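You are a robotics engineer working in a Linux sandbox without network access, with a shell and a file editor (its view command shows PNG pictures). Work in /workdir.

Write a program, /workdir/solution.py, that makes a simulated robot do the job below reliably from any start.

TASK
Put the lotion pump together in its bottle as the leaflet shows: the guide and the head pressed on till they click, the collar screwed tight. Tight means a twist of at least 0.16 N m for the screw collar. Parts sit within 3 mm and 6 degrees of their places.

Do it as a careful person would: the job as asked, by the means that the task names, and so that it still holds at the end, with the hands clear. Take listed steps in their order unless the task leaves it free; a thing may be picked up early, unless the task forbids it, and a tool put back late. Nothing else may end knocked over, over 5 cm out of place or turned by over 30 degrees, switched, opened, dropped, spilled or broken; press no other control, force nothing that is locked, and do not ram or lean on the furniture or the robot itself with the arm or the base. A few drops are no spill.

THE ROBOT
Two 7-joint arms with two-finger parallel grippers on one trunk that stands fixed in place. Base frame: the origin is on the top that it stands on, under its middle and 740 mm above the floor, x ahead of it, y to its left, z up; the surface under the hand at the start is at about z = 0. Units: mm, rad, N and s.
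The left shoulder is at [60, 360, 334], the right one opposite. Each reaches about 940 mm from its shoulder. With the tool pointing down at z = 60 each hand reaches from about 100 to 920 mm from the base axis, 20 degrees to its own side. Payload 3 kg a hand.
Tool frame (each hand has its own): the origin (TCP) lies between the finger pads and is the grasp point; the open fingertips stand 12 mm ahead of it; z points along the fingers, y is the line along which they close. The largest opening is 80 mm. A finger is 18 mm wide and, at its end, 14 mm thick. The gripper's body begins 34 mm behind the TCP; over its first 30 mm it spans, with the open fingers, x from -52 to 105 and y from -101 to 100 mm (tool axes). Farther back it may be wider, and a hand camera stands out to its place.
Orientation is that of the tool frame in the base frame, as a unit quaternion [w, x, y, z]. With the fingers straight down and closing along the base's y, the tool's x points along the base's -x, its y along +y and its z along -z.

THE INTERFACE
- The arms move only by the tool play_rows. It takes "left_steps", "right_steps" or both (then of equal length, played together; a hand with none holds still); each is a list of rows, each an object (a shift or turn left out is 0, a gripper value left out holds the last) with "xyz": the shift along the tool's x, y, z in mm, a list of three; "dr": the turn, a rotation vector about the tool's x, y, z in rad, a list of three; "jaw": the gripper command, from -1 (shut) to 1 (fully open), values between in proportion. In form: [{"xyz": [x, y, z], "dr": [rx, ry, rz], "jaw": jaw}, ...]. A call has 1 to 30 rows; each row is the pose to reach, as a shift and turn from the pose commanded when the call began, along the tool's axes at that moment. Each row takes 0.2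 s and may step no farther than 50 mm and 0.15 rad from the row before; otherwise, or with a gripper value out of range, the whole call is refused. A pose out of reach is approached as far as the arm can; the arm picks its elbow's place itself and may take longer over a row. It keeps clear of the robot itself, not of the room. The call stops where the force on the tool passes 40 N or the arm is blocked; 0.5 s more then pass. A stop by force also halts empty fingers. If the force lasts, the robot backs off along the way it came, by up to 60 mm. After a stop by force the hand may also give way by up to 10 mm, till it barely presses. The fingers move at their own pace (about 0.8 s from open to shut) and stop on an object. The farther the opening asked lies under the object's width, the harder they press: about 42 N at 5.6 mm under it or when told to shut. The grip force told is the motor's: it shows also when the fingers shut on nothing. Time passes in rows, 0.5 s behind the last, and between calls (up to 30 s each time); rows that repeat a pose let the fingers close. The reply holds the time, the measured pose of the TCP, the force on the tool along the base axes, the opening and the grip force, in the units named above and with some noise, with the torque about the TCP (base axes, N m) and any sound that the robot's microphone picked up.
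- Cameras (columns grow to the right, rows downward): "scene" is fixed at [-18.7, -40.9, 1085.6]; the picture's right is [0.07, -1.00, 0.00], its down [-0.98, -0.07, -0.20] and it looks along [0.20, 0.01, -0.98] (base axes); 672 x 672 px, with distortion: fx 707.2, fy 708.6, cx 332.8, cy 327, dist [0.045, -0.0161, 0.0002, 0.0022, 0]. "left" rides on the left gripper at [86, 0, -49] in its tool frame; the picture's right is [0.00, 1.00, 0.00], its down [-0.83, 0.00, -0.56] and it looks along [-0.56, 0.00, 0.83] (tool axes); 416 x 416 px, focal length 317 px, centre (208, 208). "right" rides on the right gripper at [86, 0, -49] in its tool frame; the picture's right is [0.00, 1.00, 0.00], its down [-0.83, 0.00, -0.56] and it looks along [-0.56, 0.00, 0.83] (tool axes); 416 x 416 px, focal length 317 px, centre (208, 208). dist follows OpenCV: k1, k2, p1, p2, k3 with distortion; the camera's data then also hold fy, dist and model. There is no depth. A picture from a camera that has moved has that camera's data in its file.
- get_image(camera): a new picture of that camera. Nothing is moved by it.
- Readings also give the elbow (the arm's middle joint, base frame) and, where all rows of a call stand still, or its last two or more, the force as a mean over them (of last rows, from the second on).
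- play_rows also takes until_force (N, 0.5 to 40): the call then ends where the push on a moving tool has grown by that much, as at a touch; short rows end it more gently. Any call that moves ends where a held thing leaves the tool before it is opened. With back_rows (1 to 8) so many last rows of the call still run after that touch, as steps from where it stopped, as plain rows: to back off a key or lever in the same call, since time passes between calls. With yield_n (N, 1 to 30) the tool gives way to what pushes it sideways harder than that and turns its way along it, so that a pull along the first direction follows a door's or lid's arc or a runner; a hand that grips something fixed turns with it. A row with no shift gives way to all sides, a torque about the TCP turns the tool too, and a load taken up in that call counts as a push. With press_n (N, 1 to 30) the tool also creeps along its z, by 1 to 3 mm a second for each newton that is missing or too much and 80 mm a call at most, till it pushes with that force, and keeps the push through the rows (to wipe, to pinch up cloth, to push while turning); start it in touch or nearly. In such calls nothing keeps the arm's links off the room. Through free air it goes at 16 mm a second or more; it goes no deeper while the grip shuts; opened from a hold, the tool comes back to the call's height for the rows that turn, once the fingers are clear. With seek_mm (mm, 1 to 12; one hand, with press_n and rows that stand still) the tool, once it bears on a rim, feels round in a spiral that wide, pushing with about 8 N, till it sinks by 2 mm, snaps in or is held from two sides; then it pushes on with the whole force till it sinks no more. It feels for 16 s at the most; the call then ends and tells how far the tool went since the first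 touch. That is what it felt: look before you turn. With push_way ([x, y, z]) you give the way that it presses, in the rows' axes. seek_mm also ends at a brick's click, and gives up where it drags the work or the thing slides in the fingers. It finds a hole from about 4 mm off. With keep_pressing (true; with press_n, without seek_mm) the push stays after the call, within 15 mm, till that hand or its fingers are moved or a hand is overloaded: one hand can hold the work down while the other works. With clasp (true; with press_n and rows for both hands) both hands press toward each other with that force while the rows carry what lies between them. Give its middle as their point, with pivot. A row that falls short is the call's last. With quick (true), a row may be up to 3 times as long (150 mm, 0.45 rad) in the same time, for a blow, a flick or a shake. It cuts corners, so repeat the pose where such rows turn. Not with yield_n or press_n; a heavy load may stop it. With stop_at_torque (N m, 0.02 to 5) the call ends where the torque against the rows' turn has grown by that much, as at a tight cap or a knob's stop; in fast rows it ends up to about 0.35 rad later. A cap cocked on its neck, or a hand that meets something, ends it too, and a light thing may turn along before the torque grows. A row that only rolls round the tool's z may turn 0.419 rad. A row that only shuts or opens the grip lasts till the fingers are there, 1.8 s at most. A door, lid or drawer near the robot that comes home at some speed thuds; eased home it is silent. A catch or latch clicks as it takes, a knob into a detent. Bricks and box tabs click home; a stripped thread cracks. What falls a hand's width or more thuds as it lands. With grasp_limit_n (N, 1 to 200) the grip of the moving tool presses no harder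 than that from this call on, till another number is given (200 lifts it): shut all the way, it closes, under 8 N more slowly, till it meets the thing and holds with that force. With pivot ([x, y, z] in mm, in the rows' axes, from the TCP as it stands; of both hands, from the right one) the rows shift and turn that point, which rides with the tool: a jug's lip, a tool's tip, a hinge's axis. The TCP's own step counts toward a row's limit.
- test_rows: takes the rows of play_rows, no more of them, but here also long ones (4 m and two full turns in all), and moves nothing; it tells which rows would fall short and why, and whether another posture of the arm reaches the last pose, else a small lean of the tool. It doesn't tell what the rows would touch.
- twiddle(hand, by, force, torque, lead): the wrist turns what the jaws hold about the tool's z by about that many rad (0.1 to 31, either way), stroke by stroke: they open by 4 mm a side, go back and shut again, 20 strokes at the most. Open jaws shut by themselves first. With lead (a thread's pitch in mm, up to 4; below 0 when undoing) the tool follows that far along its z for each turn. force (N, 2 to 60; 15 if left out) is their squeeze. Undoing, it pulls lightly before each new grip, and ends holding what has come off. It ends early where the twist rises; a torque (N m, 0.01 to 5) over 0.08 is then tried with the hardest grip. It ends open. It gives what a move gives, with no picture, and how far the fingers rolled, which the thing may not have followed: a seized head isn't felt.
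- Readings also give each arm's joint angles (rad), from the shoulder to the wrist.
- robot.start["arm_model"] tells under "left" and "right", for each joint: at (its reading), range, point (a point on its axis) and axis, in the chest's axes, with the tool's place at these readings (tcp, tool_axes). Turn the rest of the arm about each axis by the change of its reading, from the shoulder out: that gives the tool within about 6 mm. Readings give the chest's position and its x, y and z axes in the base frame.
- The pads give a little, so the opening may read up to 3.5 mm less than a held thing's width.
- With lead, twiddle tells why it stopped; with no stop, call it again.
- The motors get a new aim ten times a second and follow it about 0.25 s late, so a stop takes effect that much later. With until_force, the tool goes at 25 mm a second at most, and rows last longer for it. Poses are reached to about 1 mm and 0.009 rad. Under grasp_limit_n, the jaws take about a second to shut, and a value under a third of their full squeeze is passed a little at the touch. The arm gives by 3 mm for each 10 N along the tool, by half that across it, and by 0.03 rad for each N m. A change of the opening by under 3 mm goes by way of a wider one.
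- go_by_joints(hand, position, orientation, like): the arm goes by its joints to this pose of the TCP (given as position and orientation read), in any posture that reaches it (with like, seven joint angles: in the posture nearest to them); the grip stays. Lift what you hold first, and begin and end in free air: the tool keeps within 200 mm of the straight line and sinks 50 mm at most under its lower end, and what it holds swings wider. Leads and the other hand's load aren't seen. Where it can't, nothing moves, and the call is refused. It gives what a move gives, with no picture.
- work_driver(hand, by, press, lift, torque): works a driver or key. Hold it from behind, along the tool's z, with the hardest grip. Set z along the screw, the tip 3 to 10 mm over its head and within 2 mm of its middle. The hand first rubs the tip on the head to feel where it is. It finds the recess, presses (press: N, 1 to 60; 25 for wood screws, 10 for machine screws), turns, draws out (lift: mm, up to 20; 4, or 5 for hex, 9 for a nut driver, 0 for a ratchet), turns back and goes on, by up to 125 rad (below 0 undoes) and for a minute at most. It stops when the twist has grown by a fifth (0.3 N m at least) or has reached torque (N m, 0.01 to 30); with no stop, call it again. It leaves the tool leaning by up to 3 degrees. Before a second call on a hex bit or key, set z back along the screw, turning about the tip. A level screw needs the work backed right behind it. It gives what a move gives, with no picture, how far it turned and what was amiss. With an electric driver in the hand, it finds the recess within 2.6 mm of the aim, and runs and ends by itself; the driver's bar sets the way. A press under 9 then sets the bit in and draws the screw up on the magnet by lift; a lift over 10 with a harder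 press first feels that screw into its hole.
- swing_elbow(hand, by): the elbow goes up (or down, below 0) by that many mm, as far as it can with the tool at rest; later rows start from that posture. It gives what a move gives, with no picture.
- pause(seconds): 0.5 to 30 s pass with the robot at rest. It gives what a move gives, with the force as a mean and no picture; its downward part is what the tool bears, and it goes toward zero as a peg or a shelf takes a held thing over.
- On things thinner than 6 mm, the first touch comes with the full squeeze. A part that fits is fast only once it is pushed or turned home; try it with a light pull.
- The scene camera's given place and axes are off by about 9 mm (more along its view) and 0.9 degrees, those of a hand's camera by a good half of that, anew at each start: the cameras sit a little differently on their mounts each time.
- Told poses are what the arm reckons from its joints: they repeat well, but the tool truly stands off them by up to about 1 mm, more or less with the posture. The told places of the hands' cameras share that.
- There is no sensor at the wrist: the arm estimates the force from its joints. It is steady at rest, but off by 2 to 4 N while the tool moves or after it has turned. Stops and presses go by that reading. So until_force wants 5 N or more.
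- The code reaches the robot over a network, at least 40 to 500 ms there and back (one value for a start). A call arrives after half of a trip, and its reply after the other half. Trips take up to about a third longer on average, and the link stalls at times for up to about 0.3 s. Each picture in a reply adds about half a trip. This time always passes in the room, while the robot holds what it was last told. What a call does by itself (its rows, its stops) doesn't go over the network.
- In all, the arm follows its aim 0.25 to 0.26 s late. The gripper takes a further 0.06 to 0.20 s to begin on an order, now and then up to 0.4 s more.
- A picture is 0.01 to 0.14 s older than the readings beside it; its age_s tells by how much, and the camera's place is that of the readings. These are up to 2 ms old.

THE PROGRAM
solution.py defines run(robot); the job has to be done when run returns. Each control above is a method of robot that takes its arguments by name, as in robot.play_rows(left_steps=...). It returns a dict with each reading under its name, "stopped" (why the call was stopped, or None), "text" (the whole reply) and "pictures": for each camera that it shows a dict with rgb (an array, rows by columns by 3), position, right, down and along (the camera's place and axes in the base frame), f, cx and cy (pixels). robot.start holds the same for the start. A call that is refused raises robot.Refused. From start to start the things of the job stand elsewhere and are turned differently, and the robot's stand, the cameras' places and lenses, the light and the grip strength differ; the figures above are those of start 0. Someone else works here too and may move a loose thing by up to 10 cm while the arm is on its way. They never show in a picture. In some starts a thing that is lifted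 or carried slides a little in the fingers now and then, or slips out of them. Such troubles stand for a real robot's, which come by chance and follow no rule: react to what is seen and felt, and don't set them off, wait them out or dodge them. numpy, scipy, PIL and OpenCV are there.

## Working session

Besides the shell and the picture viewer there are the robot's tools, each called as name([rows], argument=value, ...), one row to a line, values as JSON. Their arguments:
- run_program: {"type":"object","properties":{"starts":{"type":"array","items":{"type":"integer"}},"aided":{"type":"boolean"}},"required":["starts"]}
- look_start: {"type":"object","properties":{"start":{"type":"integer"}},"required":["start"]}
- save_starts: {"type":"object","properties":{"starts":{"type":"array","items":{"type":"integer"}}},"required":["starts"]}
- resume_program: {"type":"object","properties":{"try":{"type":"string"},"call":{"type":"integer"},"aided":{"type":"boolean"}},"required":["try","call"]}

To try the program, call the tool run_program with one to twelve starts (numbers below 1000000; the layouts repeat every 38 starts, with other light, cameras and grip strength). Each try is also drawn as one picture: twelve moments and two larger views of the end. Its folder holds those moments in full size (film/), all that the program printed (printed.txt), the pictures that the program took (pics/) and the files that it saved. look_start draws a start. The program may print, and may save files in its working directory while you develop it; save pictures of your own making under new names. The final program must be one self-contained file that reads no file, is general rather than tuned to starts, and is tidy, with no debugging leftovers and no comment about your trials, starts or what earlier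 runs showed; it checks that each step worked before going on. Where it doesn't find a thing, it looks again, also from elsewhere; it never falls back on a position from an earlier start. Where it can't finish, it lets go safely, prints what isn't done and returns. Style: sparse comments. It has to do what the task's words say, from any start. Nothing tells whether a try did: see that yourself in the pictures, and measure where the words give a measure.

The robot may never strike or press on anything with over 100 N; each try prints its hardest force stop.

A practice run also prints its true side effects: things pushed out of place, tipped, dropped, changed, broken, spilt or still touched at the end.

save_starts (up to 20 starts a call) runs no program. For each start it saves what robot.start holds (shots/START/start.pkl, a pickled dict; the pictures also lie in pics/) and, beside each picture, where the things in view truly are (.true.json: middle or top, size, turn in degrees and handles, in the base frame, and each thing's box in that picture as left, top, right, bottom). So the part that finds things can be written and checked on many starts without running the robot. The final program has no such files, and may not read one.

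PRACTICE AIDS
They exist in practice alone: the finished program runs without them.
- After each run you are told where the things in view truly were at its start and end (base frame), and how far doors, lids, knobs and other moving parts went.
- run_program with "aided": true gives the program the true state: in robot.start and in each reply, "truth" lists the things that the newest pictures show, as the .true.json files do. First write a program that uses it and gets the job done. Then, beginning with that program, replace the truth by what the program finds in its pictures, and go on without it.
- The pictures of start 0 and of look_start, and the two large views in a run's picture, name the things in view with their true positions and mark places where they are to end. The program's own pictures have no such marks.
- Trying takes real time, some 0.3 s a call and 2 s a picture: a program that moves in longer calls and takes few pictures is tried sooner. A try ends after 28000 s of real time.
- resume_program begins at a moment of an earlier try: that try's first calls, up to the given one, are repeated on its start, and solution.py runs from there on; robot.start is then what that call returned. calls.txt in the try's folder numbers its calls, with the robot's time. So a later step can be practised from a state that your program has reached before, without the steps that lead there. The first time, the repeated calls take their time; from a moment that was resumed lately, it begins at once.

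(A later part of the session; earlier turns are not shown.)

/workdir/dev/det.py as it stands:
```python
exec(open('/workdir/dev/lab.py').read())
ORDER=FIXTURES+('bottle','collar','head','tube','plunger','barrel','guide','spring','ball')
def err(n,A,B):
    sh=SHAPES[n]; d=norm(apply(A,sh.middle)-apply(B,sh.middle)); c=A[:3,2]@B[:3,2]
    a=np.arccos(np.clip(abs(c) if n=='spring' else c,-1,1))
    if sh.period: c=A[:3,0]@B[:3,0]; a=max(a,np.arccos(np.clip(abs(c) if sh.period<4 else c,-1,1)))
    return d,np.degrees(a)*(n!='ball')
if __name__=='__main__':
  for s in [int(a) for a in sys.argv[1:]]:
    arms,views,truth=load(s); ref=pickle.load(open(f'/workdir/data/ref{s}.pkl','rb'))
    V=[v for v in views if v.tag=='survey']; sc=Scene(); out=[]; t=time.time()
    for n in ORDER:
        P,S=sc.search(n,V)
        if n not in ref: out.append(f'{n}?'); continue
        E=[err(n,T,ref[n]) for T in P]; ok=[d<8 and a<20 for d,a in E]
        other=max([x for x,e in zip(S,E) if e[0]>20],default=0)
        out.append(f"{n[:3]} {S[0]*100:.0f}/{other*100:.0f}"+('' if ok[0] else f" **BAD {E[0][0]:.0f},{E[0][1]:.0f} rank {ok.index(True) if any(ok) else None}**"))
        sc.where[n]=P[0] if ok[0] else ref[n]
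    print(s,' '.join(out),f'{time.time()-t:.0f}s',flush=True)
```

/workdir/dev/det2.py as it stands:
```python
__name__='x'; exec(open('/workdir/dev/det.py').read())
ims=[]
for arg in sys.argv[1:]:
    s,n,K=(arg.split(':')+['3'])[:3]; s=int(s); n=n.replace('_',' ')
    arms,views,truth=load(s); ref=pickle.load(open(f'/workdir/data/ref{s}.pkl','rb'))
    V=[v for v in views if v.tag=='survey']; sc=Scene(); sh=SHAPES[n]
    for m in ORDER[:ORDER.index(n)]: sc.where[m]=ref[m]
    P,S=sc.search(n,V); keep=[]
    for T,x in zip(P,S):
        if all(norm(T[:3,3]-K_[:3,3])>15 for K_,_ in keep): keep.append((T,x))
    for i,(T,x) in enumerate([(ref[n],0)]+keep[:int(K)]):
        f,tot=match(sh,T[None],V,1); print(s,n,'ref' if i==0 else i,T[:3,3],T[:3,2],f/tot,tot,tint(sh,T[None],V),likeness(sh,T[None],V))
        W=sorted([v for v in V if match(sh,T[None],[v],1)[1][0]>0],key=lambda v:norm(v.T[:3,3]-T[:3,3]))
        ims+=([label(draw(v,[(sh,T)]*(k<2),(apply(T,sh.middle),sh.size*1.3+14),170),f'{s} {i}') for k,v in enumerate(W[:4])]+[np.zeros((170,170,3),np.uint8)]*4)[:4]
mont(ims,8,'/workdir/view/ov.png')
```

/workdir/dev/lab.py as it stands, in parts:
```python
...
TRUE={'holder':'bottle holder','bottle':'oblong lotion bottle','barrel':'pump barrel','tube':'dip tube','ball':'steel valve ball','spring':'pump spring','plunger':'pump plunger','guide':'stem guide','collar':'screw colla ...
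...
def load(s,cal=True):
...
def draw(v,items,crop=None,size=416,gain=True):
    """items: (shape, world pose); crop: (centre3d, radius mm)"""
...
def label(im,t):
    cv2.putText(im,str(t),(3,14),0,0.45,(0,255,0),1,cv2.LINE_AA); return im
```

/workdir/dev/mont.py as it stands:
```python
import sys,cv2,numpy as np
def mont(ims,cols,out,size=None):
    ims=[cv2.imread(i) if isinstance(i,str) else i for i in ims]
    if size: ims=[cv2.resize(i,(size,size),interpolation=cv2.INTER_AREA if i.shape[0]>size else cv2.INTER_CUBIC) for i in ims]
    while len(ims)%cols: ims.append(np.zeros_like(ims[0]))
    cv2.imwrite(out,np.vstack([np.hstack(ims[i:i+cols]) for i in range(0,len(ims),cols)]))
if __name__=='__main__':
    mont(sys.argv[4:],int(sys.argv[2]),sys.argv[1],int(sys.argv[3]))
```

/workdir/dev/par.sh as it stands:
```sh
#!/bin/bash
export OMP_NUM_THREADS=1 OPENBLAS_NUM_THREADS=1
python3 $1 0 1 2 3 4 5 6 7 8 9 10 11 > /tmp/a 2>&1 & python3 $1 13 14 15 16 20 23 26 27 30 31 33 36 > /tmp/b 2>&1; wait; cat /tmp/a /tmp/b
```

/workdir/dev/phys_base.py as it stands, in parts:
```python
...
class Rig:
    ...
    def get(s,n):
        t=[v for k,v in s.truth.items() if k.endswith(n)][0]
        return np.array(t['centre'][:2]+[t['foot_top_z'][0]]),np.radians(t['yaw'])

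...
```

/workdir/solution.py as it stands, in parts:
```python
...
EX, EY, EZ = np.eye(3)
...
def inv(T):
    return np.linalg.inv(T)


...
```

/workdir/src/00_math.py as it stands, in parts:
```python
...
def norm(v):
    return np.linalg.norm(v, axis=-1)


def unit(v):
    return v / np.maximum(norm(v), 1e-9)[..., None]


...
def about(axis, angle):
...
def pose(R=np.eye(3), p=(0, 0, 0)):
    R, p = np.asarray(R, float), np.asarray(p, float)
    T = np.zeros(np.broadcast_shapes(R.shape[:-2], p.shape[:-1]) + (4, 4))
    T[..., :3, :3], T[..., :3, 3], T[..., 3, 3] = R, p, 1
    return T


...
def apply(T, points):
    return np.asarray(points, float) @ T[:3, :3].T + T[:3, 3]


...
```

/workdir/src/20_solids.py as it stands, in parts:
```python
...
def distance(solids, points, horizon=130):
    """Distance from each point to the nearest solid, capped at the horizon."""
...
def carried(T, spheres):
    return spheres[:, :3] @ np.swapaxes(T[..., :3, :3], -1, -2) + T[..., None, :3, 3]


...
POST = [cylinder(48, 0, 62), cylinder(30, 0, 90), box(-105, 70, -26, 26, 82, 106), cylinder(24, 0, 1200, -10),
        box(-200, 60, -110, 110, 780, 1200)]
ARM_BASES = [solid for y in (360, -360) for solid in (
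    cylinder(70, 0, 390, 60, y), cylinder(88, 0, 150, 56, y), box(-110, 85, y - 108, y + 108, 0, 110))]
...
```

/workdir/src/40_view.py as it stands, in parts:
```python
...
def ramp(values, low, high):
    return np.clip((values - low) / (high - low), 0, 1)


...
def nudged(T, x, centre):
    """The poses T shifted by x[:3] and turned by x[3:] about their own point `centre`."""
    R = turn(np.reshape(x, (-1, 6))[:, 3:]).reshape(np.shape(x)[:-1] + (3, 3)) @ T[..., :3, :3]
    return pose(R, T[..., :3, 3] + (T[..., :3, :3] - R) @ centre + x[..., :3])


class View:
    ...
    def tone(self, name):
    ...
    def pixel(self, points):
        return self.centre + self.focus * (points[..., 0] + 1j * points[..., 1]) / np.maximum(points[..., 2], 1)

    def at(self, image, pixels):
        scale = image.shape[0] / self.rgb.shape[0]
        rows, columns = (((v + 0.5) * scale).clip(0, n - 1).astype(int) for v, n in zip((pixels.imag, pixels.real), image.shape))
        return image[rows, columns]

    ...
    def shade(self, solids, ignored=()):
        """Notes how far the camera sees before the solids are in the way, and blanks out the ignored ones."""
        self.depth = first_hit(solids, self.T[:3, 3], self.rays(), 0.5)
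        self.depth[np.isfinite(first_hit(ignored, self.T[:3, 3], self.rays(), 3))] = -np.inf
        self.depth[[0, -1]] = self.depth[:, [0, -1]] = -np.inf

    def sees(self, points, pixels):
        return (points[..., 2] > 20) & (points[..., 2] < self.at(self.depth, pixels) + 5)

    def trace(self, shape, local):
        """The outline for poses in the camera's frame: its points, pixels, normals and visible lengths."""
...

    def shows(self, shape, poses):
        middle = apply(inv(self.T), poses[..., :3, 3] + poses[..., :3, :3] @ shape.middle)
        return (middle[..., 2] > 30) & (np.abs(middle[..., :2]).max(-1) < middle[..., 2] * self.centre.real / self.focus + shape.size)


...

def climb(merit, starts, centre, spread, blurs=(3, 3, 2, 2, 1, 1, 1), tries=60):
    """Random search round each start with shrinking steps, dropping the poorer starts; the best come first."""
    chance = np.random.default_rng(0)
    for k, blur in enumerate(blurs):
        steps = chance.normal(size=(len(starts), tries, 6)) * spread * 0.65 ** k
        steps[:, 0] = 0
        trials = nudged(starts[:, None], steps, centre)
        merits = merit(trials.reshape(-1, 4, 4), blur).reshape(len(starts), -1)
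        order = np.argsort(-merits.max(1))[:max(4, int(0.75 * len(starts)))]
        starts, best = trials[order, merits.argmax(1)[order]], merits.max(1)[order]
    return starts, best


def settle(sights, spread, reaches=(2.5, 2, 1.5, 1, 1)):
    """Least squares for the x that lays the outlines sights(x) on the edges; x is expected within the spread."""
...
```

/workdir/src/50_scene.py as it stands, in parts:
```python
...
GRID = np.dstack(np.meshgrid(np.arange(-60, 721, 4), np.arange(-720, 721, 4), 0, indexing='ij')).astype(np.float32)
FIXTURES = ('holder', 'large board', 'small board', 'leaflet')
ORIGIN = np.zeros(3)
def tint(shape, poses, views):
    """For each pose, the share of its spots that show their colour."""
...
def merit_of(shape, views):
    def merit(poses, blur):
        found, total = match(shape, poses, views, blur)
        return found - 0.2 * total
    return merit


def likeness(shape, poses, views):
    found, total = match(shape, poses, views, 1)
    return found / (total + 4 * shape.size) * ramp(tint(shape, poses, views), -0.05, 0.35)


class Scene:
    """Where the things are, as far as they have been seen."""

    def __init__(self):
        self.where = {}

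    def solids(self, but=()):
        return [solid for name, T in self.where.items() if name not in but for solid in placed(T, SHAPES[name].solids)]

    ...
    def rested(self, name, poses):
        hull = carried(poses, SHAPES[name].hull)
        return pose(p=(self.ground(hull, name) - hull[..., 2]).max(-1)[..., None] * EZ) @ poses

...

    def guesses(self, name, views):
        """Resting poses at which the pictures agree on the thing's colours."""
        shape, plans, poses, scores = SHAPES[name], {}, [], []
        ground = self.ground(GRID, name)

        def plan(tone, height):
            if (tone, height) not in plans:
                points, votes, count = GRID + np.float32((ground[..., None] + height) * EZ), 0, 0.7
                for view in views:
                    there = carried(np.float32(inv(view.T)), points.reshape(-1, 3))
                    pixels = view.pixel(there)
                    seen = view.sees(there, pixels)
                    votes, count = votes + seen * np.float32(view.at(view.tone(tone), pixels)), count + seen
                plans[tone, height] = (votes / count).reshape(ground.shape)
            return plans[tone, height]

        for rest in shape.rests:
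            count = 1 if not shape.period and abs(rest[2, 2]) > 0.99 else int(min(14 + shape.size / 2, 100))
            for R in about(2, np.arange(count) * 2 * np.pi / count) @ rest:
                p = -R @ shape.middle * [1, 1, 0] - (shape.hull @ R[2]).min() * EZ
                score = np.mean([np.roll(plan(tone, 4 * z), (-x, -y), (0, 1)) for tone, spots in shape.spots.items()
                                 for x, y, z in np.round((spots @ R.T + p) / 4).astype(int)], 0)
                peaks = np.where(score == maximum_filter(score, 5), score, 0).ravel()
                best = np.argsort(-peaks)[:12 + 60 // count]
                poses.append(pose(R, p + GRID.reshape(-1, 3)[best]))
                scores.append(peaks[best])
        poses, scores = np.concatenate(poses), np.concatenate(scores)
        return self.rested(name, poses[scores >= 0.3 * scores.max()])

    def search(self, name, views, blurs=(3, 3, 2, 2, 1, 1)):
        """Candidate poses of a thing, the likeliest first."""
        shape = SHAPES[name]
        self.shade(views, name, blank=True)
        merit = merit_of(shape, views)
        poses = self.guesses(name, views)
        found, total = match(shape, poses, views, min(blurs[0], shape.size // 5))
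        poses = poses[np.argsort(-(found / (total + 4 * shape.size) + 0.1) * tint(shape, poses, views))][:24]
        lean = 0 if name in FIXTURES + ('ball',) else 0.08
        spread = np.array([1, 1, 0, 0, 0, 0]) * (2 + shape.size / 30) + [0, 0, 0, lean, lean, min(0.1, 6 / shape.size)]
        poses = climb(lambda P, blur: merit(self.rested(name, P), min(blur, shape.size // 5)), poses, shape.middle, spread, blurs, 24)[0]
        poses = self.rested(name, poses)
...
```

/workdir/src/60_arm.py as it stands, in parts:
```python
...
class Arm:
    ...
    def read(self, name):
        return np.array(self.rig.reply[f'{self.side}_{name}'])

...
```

```bash
cd /workdir && python3 dev/det2.py 2:guide:1 13:guide:1 20:guide:1 3:guide:2 10:guide:2 4:barrel:1 36:spring:1 30:ball:2
```

```text
2 guide ref [ 414.3  -412.23   10.31] [ 0.58 -0.72  0.38] [0.33] [463.4] [0.78] [0.29]
2 guide 1 [336.19 236.78  15.19] [-0.96  0.24 -0.14] [0.36] [235.39] [0.68] [0.29]
13 guide ref [ 361.12 -339.75    0.  ] [0. 0. 1.] [0.46] [629.89] [0.94] [0.42]
13 guide 1 [194.09 199.3   20.43] [ 0.99  0.02 -0.1 ] [0.5] [362.31] [0.76] [0.43]
20 guide ref [ 178.75 -133.47   12.66] [-0.95 -0.3   0.01] [0.29] [452.1] [0.82] [0.25]
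20 guide 1 [298.58 145.37  22.17] [ 0.07 -1.   -0.03] [0.4] [384.9] [0.72] [0.34]
3 guide ref [491.82 -39.23   0.  ] [0. 0. 1.] [0.48] [526.11] [0.93] [0.42]
3 guide 1 [491.11 -39.35   0.22] [0.02 0.01 1.  ] [0.48] [533.95] [0.93] [0.43]
3 guide 2 [491.8  -38.91  20.54] [ 0.23 -0.06 -0.97] [0.42] [584.44] [0.92] [0.37]
10 guide ref [ 351.86 -161.77   13.67] [ 1.   -0.04 -0.02] [0.34] [766.12] [0.89] [0.31]
10 guide 1 [ 351.6  -162.84   13.03] [ 1.    0.09 -0.01] [0.33] [764.12] [0.89] [0.3]
10 guide 2 [ 368.97 -163.45   14.23] [-0.99 -0.11 -0.07] [0.28] [804.87] [0.92] [0.26]
4 barrel ref [106.64 133.6    0.  ] [0. 0. 1.] [0.53] [1231.45] [0.72] [0.46]
4 barrel 1 [106.01 132.99  86.4 ] [-0.01  0.03 -1.  ] [0.36] [916.] [0.65] [0.3]
36 spring ref [ 181.3  -408.42    2.7 ] [-0.93 -0.33  0.13] [0.19] [377.5] [0.42] [0.15]
36 spring 1 [ 143.83 -416.23    9.24] [0.96 0.27 0.01] [0.21] [372.05] [0.19] [0.1]
30 ball ref [ 316.55 -260.72    0.  ] [0. 0. 1.] [0.19] [235.47] [0.45] [0.17]
30 ball 1 [ 315.58 -260.38    0.  ] [0. 0. 1.] [0.21] [238.33] [0.51] [0.19]
30 ball 2 [ 201.57 -601.68    0.  ] [0. 0. 1.] [0.2] [93.37] [0.41] [0.16]
```

View /workdir/view/ov.png

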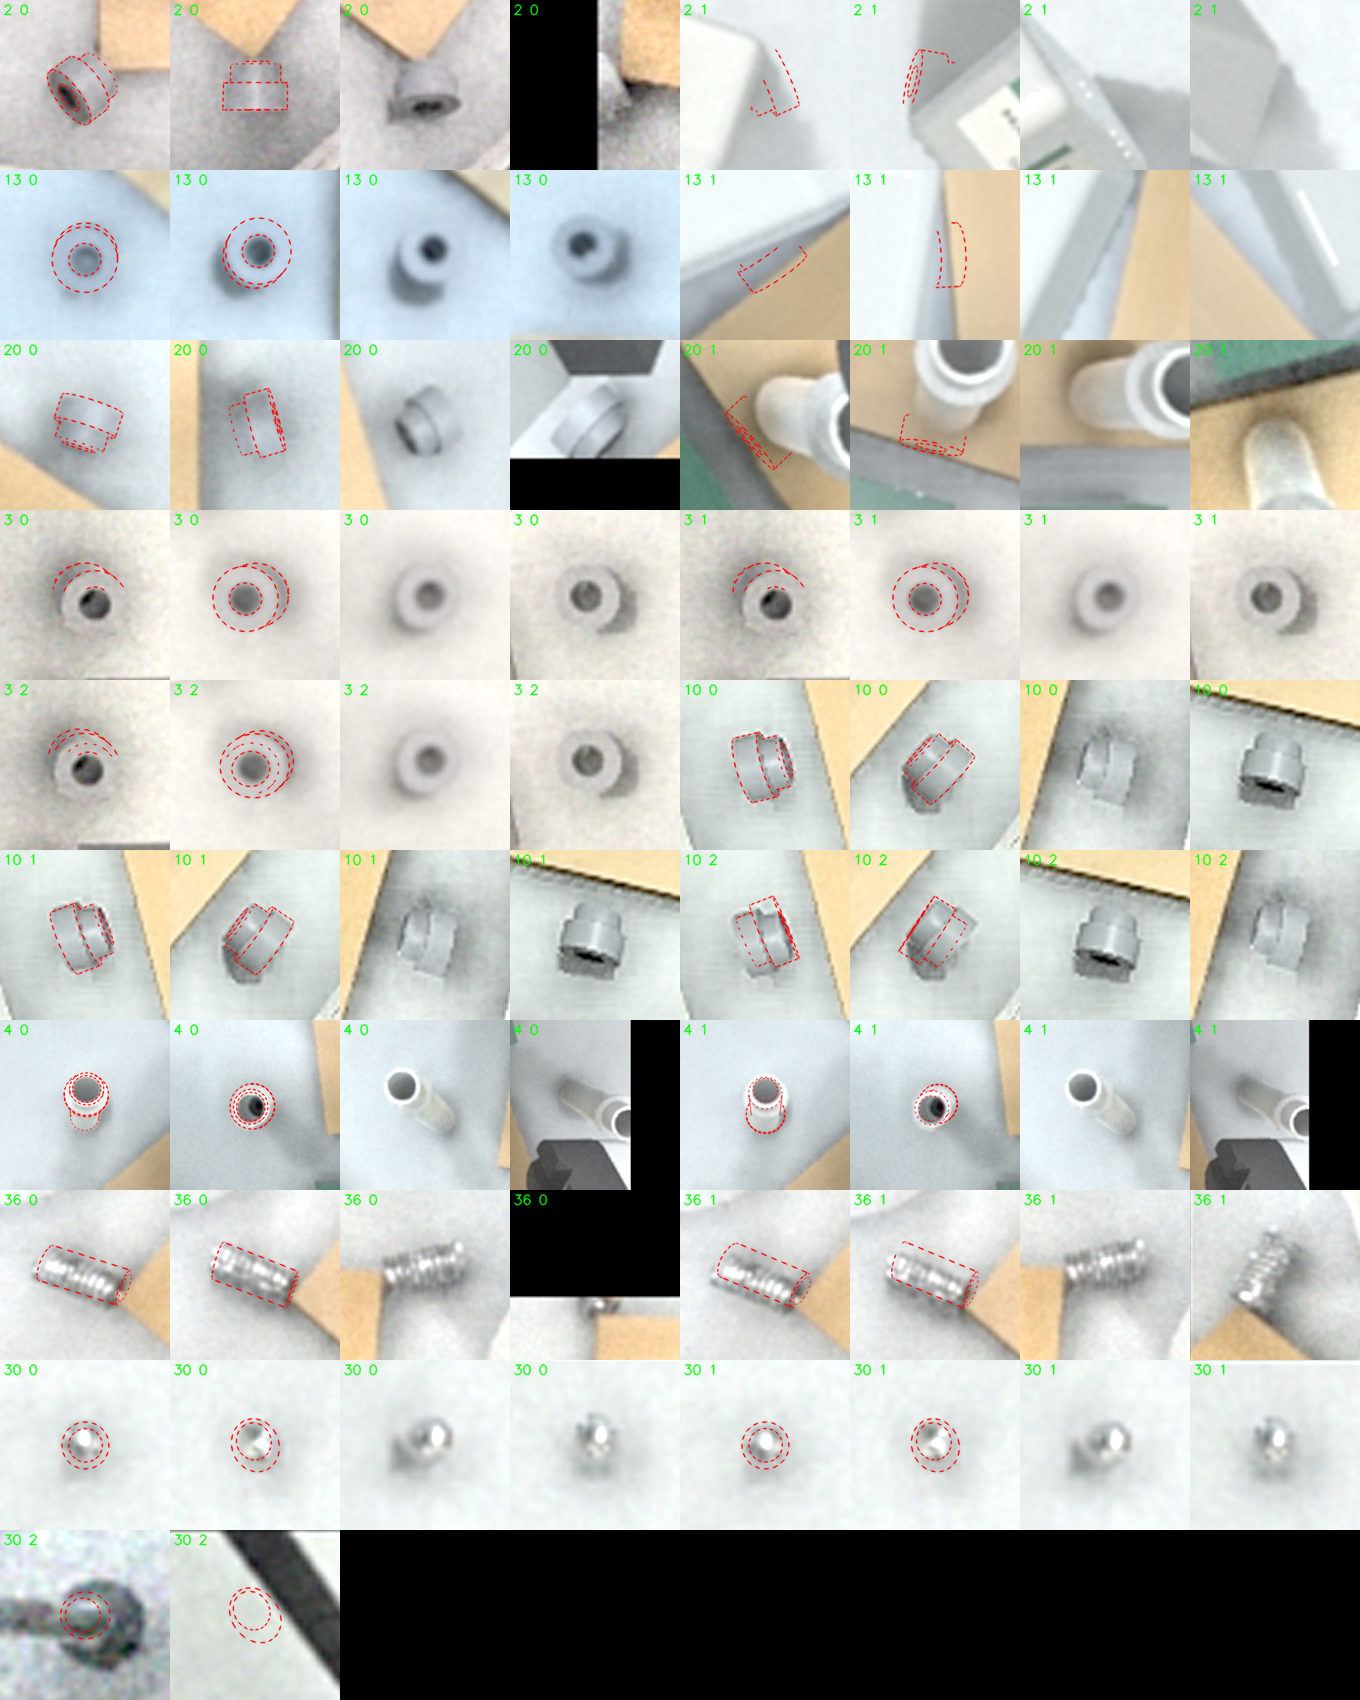

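```bash
cd /workdir && python3 - <<'E'
s=open('src/40_view.py').read()
a=s.index('    def shows('); b=s.index('def climb(')
s=s[:a]+'''    def ranges(self, shape, poses):
        """How far ahead each pose lies; 0 where it is out of the picture."""
        middle = apply(inv(self.T), poses[..., :3, 3] + poses[..., :3, :3] @ shape.middle)
        ahead = middle[..., 2]
        return ahead * (ahead > 30) * (np.abs(middle[..., :2]).max(-1) < ahead * self.centre.real / self.focus + shape.size)


def match(shape, poses, views, blur=0):
    """For each pose, how many pixels of its outline lie within about `blur` mm of edges, and how many are in view."""
    found, total = np.zeros((2, len(poses)))
    for view in views:
        ranges = view.ranges(shape, poses)
        near = ranges > 0
        if near.any():
            level = round(2 * np.log2(np.clip(blur * view.focus / np.median(ranges[near]), 1, 8)))
            _, pixels, normals, lengths = view.trace(shape, inv(view.T) @ poses[near])
            edges = view.at(view.edges(2 ** (level / 2), shape.shiny), pixels)
            found[near] += (lengths * (edges * normals.conj() ** 2).real.clip(-0.3, 0.8)).sum(-1)
            total[near] += lengths.sum(-1)
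    return found / 0.8, total


'''+s[b:]
s=s.replace("spread, blurs=(3, 3, 2, 2, 1, 1, 1), tries=60):","spread, blurs, tries=60):")
open('src/40_view.py','w').write(s)
s=open('src/50_scene.py').read()
a=s.index('    def guesses(')
s=s[:a]+'''    def guesses(self, name, views):
        """For each way that the thing can rest, poses at which the pictures agree on its colours."""
        shape, plans = SHAPES[name], {}
        ground = self.ground(GRID, name)

        def plan(tone, height):
            if (tone, height) not in plans:
                points, votes, count = GRID + np.float32((ground[..., None] + height) * EZ), 0, 0.7
                for view in views:
                    there = carried(np.float32(inv(view.T)), points.reshape(-1, 3))
                    pixels = view.pixel(there)
                    seen = view.sees(there, pixels)
                    votes, count = votes + seen * np.float32(view.at(view.tone(tone), pixels)), count + seen
                plans[tone, height] = (votes / count * (count > 2)).reshape(ground.shape)
            return plans[tone, height]

        for rest in shape.rests:
            count = 1 if not shape.period and abs(rest[2, 2]) > 0.99 else int(min(14 + shape.size / 2, 100))
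            poses, scores = [], []
            for R in about(2, np.arange(count) * 2 * np.pi / count) @ rest:
                p = -R @ shape.middle * [1, 1, 0] - (shape.hull @ R[2]).min() * EZ
                score = np.mean([np.roll(plan(tone, 4 * z), (-x, -y), (0, 1)) for tone, spots in shape.spots.items()
                                 for x, y, z in np.round((spots @ R.T + p) / 4).astype(int)], 0)
                peaks = np.where(score >= maximum_filter(score, 3) - 0.2 / count, score, 0).ravel()
                best = np.argsort(-peaks)[:12 + 600 // count]
                poses.append(pose(R, p + GRID.reshape(-1, 3)[best]))
                scores.append(peaks[best])
            scores = np.concatenate(scores)
            yield self.rested(name, np.concatenate(poses)[scores >= 0.3 * scores.max()])

    def search(self, name, views, blur=4.5):
        """Candidate poses of a thing and their likeness, the best first."""
        shape, candidates = SHAPES[name], []
        self.shade(views, name, blank=True)
        merit = merit_of(shape, views)
        blurs = min(blur, shape.size / 4) * np.array([1, 1, 0.6, 0.6, 0.3, 0.3])
        lean = 0 if name in FIXTURES + ('ball',) else 0.08
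        spread = np.array([1, 1, 0, 0, 0, 0]) * (2 + shape.size / 30) + [0, 0, 0, lean, lean, min(0.1, 6 / shape.size)]
        for poses in self.guesses(name, views):
            poses = poses[np.argsort(-self.likeness(name, poses, views, blurs[0]))][:16]
            candidates.append(climb(lambda P, blur: merit(self.rested(name, P), blur), poses, shape.middle, spread, blurs, 24))
        poses = self.rested(name, np.concatenate(candidates))
        scores = self.likeness(name, poses, views) * (0.96 + 0.04 * poses[:, 2, 2])
        return poses[np.argsort(-scores)], -np.sort(-scores)

    def likeness(self, name, poses, views, blur=0):
        shape = SHAPES[name]
        found, total = match(shape, poses, views, blur)
        room = distance(self.solids(FIXTURES + (name,)) + POST + ARM_BASES, carried(poses, shape.hull)).min(-1)
        return (found / (total + 4 * shape.size) * ramp(tint(shape, poses, views), -0.05, 0.35)
                * (1 if name in FIXTURES else ramp(room, -12, -2)))

    def refine(self, name, T, views):
        """The pose near T that fits the pictures best, at a resting tilt if that fits about as well."""
        shape = SHAPES[name]
        self.shade(views, name)
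        free = np.array([2, 2, 2, 0.06, 0.06, 0.06])
        if name not in FIXTURES + ('ball',):
            T = fitted(shape, T, views, free)
        ups = np.concatenate([shape.rests[:, 2], shape.rests[:, 2] * [1, -1, 1]])
        if not shape.period:
            ups = norm(ups[:, :2])[:, None] * unit(T[2, :3] * [1, 1, 0]) + ups * EZ
        tilt = np.cross(T[:3, :3] @ ups[np.argmax(ups @ T[2, :3])], EZ)
        level = fitted(shape, self.rested(name, nudged(T, np.r_[ORIGIN, tilt], shape.middle)), views, free * [1, 1, 0.2, 0, 0, 0.5])
        merits = merit_of(shape, views)(np.array([level, T]), 0)
        return level if merits[0] > merits[1] * (0.8 + norm(tilt)) else T


'''
a=s.index('def likeness(shape'); b=s.index('class Scene')
s=s[:a]+'''def fitted(shape, T, views, spread):
    T = climb(merit_of(shape, views), np.array([T, T]), shape.middle, spread, max(spread) * 0.6 ** np.arange(5))[0]
    x = settle(lambda x: [(view, shape, inv(view.T) @ nudged(T, x, shape.middle), 0.2) for view in views], spread, (1.5, 1, 1))
    return nudged(T, x, shape.middle)


'''+s[b:]
open('src/50_scene.py','w').write(s)
s=open('src/40_view.py').read()
s=s.replace("        starts, best = trials[order, merits.argmax(1)[order]], merits.max(1)[order]\n    return starts, best","        starts = trials[order, merits.argmax(1)[order]]\n    return starts")
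open('src/40_view.py','w').write(s)
E
cat > dev/close.py <<'E'
__name__='x'; exec(open('/workdir/dev/det.py').read())
for s in [int(a) for a in sys.argv[1:]]:
    arms,views,truth=load(s); ref=pickle.load(open(f'/workdir/data/ref{s}.pkl','rb')); sc=Scene(); sc.where=dict(ref); out=[]; t0=time.time()
    for n in ORDER[4:]:
        V=[v for v in views if v.tag==TRUE[n]]
        if len(V)<2: continue
        P,S=sc.search(n,V); T=sc.refine(n,P[0],V); e=err(n,T,ref[n]); t=truth[TRUE[n]]
        wrong=max([x for x,Q in zip(S,P) if err(n,Q,ref[n])[1]>60],default=0)
        tl=np.degrees(np.arccos(T[2,2].clip(-1,1)))
        neg=0
        if n in('guide','ball','spring','barrel'):
            for m in ('bottle','head'):
                W=[v for v in views if v.tag==TRUE[m]]
                if len(W)==2:
                    Q,X=sc.search(n,W); neg=max([neg]+[x for x,q in zip(X,Q) if err(n,q,ref[n])[0]>40])
        out.append(f"{n[:3]} {S[0]*100:.0f}/{wrong*100:.0f}"+(f"/n{neg*100:.0f}" if neg else '')+(f" **{e[0]:.1f},{e[1]:.0f}**" if e[0]>1.5 or e[1]>5 else '')+(f" T{tl:.0f}/{t['tilt']}" if abs(tl-t['tilt'])>1.5 and n!='ball' else ''))
    print(s,' '.join(out),f'{time.time()-t0:.0f}s',flush=True)
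E
dev/par.sh dev/det.py | sed 's/hol.*bot/bot/'; dev/par.sh dev/close.py
```

```text
0 bot 61/18 col 66/0 hea 58/0 tub 49/7 plu 38/5 bar 58/15 gui 53/42 spr 33/0 bal 24/10 13s
1 bot 62/21 col 63/0 hea 55/0 tub 57/2 plu 26/4 bar 58/16 gui 61/27 spr 35/2 bal 24/18 13s
2 bot 53/15 col 61/0 hea 58/0 tub 45/2 plu 49/8 bar 49/19 gui 27/27 **BAD 412,130 rank None** spr 42/0 bal 17/9 14s
3 bot 57/15 col 62/0 hea 52/0 tub 56/4 plu 54/8 bar 58/11 gui 44/30 spr 31/0 bal 28/0 14s
4 bot 50/13 col 62/0 hea 52/0 tub 51/4 plu 47/4 bar 48/15 gui 49/21 spr 34/0 bal 43/1 12s
5 bot 54/20 col 73/0 hea 58/0 tub 44/2 plu 54/3 bar 42/12 gui 42/29 spr 42/2 bal 34/1 11s
6 bot 49/19 col 57/0 hea 48/0 tub 46/5 plu 30/4 bar 48/14 gui 37/29 spr 29/2 bal 31/8 11s
7 bot 61/18 col 69/0 hea 58/0 tub 48/6 plu 33/2 bar 56/13 gui 47/29 spr 31/3 bal 31/8 12s
8 bot 49/14 col 63/0 hea 51/0 tub 33/6 plu 30/3 bar 54/20 gui 59/25 spr 18/9 bal 27/8 13s
9 bot 54/24 col 63/0 **BAD 2,174 rank 3** hea 55/0 tub 47/12 plu 43/12 bar 61/14 gui 61/0 spr 39/0 bal 26/5 13s
10 bot 60/15 col 72/0 hea 60/0 tub 52/6 plu 57/10 bar 53/21 gui 26/26 **BAD 64,177 rank None** spr 37/0 bal 52/19 13s
11 bot 55/20 col 66/0 **BAD 2,176 rank 4** hea 58/0 tub 48/7 plu 48/5 bar 61/13 gui 52/34 spr 48/2 bal 26/15 13s
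13 bot 56/25 col 72/0 hea 56/0 tub 44/5 plu 31/5 bar 54/12 gui 44/28 spr 19/2 bal 22/6 12s
14 bot 56/20 col 70/0 hea 60/0 tub 41/18 plu 53/22 bar 47/20 gui 50/30 spr 52/0 bal 29/12 12s
15 bot 59/18 col 63/0 hea 54/0 tub 51/5 plu 50/11 bar 50/22 gui 67/0 spr 36/0 bal 29/0 12s
16 bot 51/14 col 62/0 hea 51/0 tub 43/3 plu 42/8 bar 58/21 gui 50/32 spr 30/0 bal 44/4 12s
20 bot 55/17 col 67/0 hea 53/0 tub 56/8 plu 25/2 bar 60/16 gui 29/29 **BAD 243,15 rank None** spr 25/2 bal 42/1 12s
23 bot 53/15 col 60/0 hea 43/0 tub 47/9 plu 36/3 bar 52/17 gui 45/28 spr 41/0 bal 41/2 12s
26 bot 63/19 col 59/0 hea 66/0 tub 39/9 plu 53/10 bar 40/11 gui 30/30 **BAD 414,10 rank None** spr 38/0 bal 28/0 12s
27 bot 55/21 col 66/0 hea 58/0 tub 51/14 plu 38/2 bar 61/18 gui 68/0 spr 48/0 bal 24/13 11s
30 bot 55/23 col 57/0 hea 60/0 tub 40/16 plu 27/2 bar 58/18 gui 43/37 spr 34/0 bal 19/16 11s
31 bot 49/23 col 69/0 hea 55/0 tub 46/11 plu 55/27 bar 45/26 gui 46/30 spr 31/0 bal 28/9 12s
33 bot 52/20 col 64/0 hea 51/0 tub 42/9 plu 48/13 bar 58/14 gui 56/35 spr 49/0 bal 25/8 13s
36 bot 53/18 col 74/0 hea 54/0 tub 52/9 plu 29/5 bar 54/25 gui 45/26 spr 10/3 **BAD 17,62 rank 1** bal 25/21 13s
0 bot 62/15 col 35/27 hea 50/27 gui 61/30/n30 bal 41/0/n1 4s
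1 bot 58/13 col 30/20 hea 26/15 tub 57/6 plu 58/10 bar 40/16/n23 gui 72/39/n39 spr 56/21/n2 **1.6,0** 6s
2 bot 50/15 col 24/16 hea 40/18 tub 55/11 plu 45/16 gui 9/8/n21 **80.1,48** spr 38/15/n1 bal 42/0/n0 5s
3 bot 52/14 col 30/17 hea 42/26 tub 51/11 plu 54/9 bar 45/18/n14 gui 49/30/n40 bal 47/0/n1 5s
4 bot 47/13 col 46/36 hea 48/25 tub 58/13 2s
5 bot 49/16 hea 31/14 plu 57/13 gui 55/32/n41 **2.0,0** spr 45/11/n2 4s
6 bot 50/11 **2.0,1** hea 48/23 tub 60/16 plu 18/18 **30.8,107** T107/0 bar 38/12/n16 gui 21/13/n18 **121.5,45** T43/66 bal 34/0/n2 5s
7 bot 45/11 hea 32/25 tub 51/17 plu 55/11 bar 52/28/n14 spr 33/17/n3 T3/0 bal 46/0/n3 5s
8 bot 43/8 col 34/20 tub 49/11 plu 5/5 **15.7,164** T164/0 gui 63/31/n16 spr 33/24/n2 bal 50/0/n1 4s
9 bot 60/25 tub 65/19 plu 53/14 bar 52/31/n17 **1.5,0** gui 74/39/n33 **1.6,0** 3s
10 bot 46/18 col 16/11 hea 49/26 tub 54/11 plu 57/7 bar 47/24/n12 gui 24/24/n26 **3.2,164** T73/90 spr 47/17/n4 bal 53/0/n6 6s
11 bot 43/15 col 57/40 hea 40/22 plu 55/4 bar 47/22/n8 gui 60/35/n23 spr 46/21/n2 **1.6,0** 5s
13 bot 54/24 **2.1,2** col 26/26 **12.2,102** T102/0 hea 43/31 tub 60/13 plu 56/14 bar 61/29/n17 gui 49/33/n20 spr 33/13/n1 bal 27/0/n2 7s
14 bot 43/12 col 25/16 hea 29/19 tub 47/18 **2.3,2** plu 54/19 bar 50/17/n17 gui 48/22/n21 **1.8,0** spr 49/13/n1 bal 54/0/n2 7s
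15 bot 53/16 col 65/48 hea 58/27 tub 58/14 plu 50/12 bar 50/26/n18 gui 70/44/n33 spr 50/16/n2 bal 51/0/n2 6s
16 bot 44/9 col 47/28 hea 44/27 tub 56/10 plu 49/7 bar 48/21/n9 gui 53/31/n20 spr 30/26/n1 bal 49/0/n1 6s
20 bot 55/13 col 63/52 hea 48/29 tub 61/13 plu 51/10 bar 51/31/n23 gui 30/30/n22 **3.4,173** T98/90 spr 34/10 bal 44/0/n2 6s
23 bot 51/10 col 26/20 hea 37/16 tub 61/20 plu 54/8 bar 42/4/n11 gui 48/29/n16 spr 43/20/n2 bal 46/0/n1 7s
26 bot 49/15 col 21/16 T19/21 hea 64/32 tub 60/18 plu 59/12 bar 56/30/n11 gui 42/25/n39 spr 46/14/n1 bal 54/0/n1 7s
27 bot 50/18 col 33/20 tub 62/13 plu 54/4 bar 58/29/n7 gui 55/34/n25 spr 43/16/n1 bal 53/0/n0 5s
30 bot 45/10 T93/90 col 33/21 hea 37/22 tub 45/8 plu 51/7 bar 53/30/n6 gui 49/33/n24 spr 49/16/n2 bal 38/0/n1 6s
31 bot 38/13 col 28/25 hea 46/15 tub 55/14 plu 60/16 bar 51/21/n9 gui 52/31/n18 spr 24/10/n1 **2.0,2** T2/0 bal 35/0 6s
33 bot 44/14 col 20/18 T17/19 hea 53/26 tub 56/23 bar 57/27/n7 gui 63/33/n34 spr 49/22/n2 bal 48/0/n1 5s
36 bot 50/12 col 17/15 hea 51/27 tub 66/18 plu 57/14 bar 37/7/n13 gui 48/30/n26 spr 22/8/n1 **1.2,10** bal 27/0/n1 **1.6,0** 6s
```

```bash
cd /workdir && python3 dev/det2.py 2:guide:2 10:guide:2 20:guide:2 26:guide:2 0:guide:2 30:guide:2 >/dev/null; cat > dev/tones.py <<'E'
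exec(open('/workdir/dev/lab.py').read())
ims=[]
for arg in sys.argv[1:]:
    s,n,tone=arg.split(':'); arms,views,truth=load(int(s))
    for v in [v for v in views if v.tag==TRUE.get(n)] or [views[int(k)] for k in n.split(',')]:
        ims+=[label(draw(v,[]),arg),np.dstack([np.uint8(v.tone(tone)*255)]*3)]
mont(ims,8,'/workdir/view/ov1.png',200)
E
python3 dev/tones.py 6:plunger:orange 8:plunger:orange 1:plunger:orange 13:collar:dark 10:collar:dark 2:guide:edgy
```

```text
Traceback (most recent call last):
  File "/workdir/dev/det2.py", line 12, in <module>
    f,tot=match(sh,T[None],V,1); print(s,n,'ref' if i==0 else i,T[:3,3],T[:3,2],f/tot,tot,tint(sh,T[None],V),likeness(sh,T[None],V))
                                                                                                             ^^^^^^^^
NameError: name 'likeness' is not defined. Did you mean: 'license'?
```

```bash
cd /workdir && sed -i 's/likeness(sh,T/sc.likeness(n,T/' dev/det2.py && sed -i 's/,170)/,130)/; s/(170,170,3)/(130,130,3)/; s/mont(ims,8/mont(ims,12/' dev/det2.py && python3 dev/det2.py 2:guide:2 10:guide:2 20:guide:2 26:guide:2 0:guide:2 30:guide:2 >/dev/null; python3 -c "
import cv2,numpy as np
a=cv2.imread('view/ov.png');b=cv2.imread('view/ov1.png');cv2.imwrite('view/ov.png',np.vstack([a,cv2.resize(b,(1560,585))]))"
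```

```text
(no output)
```

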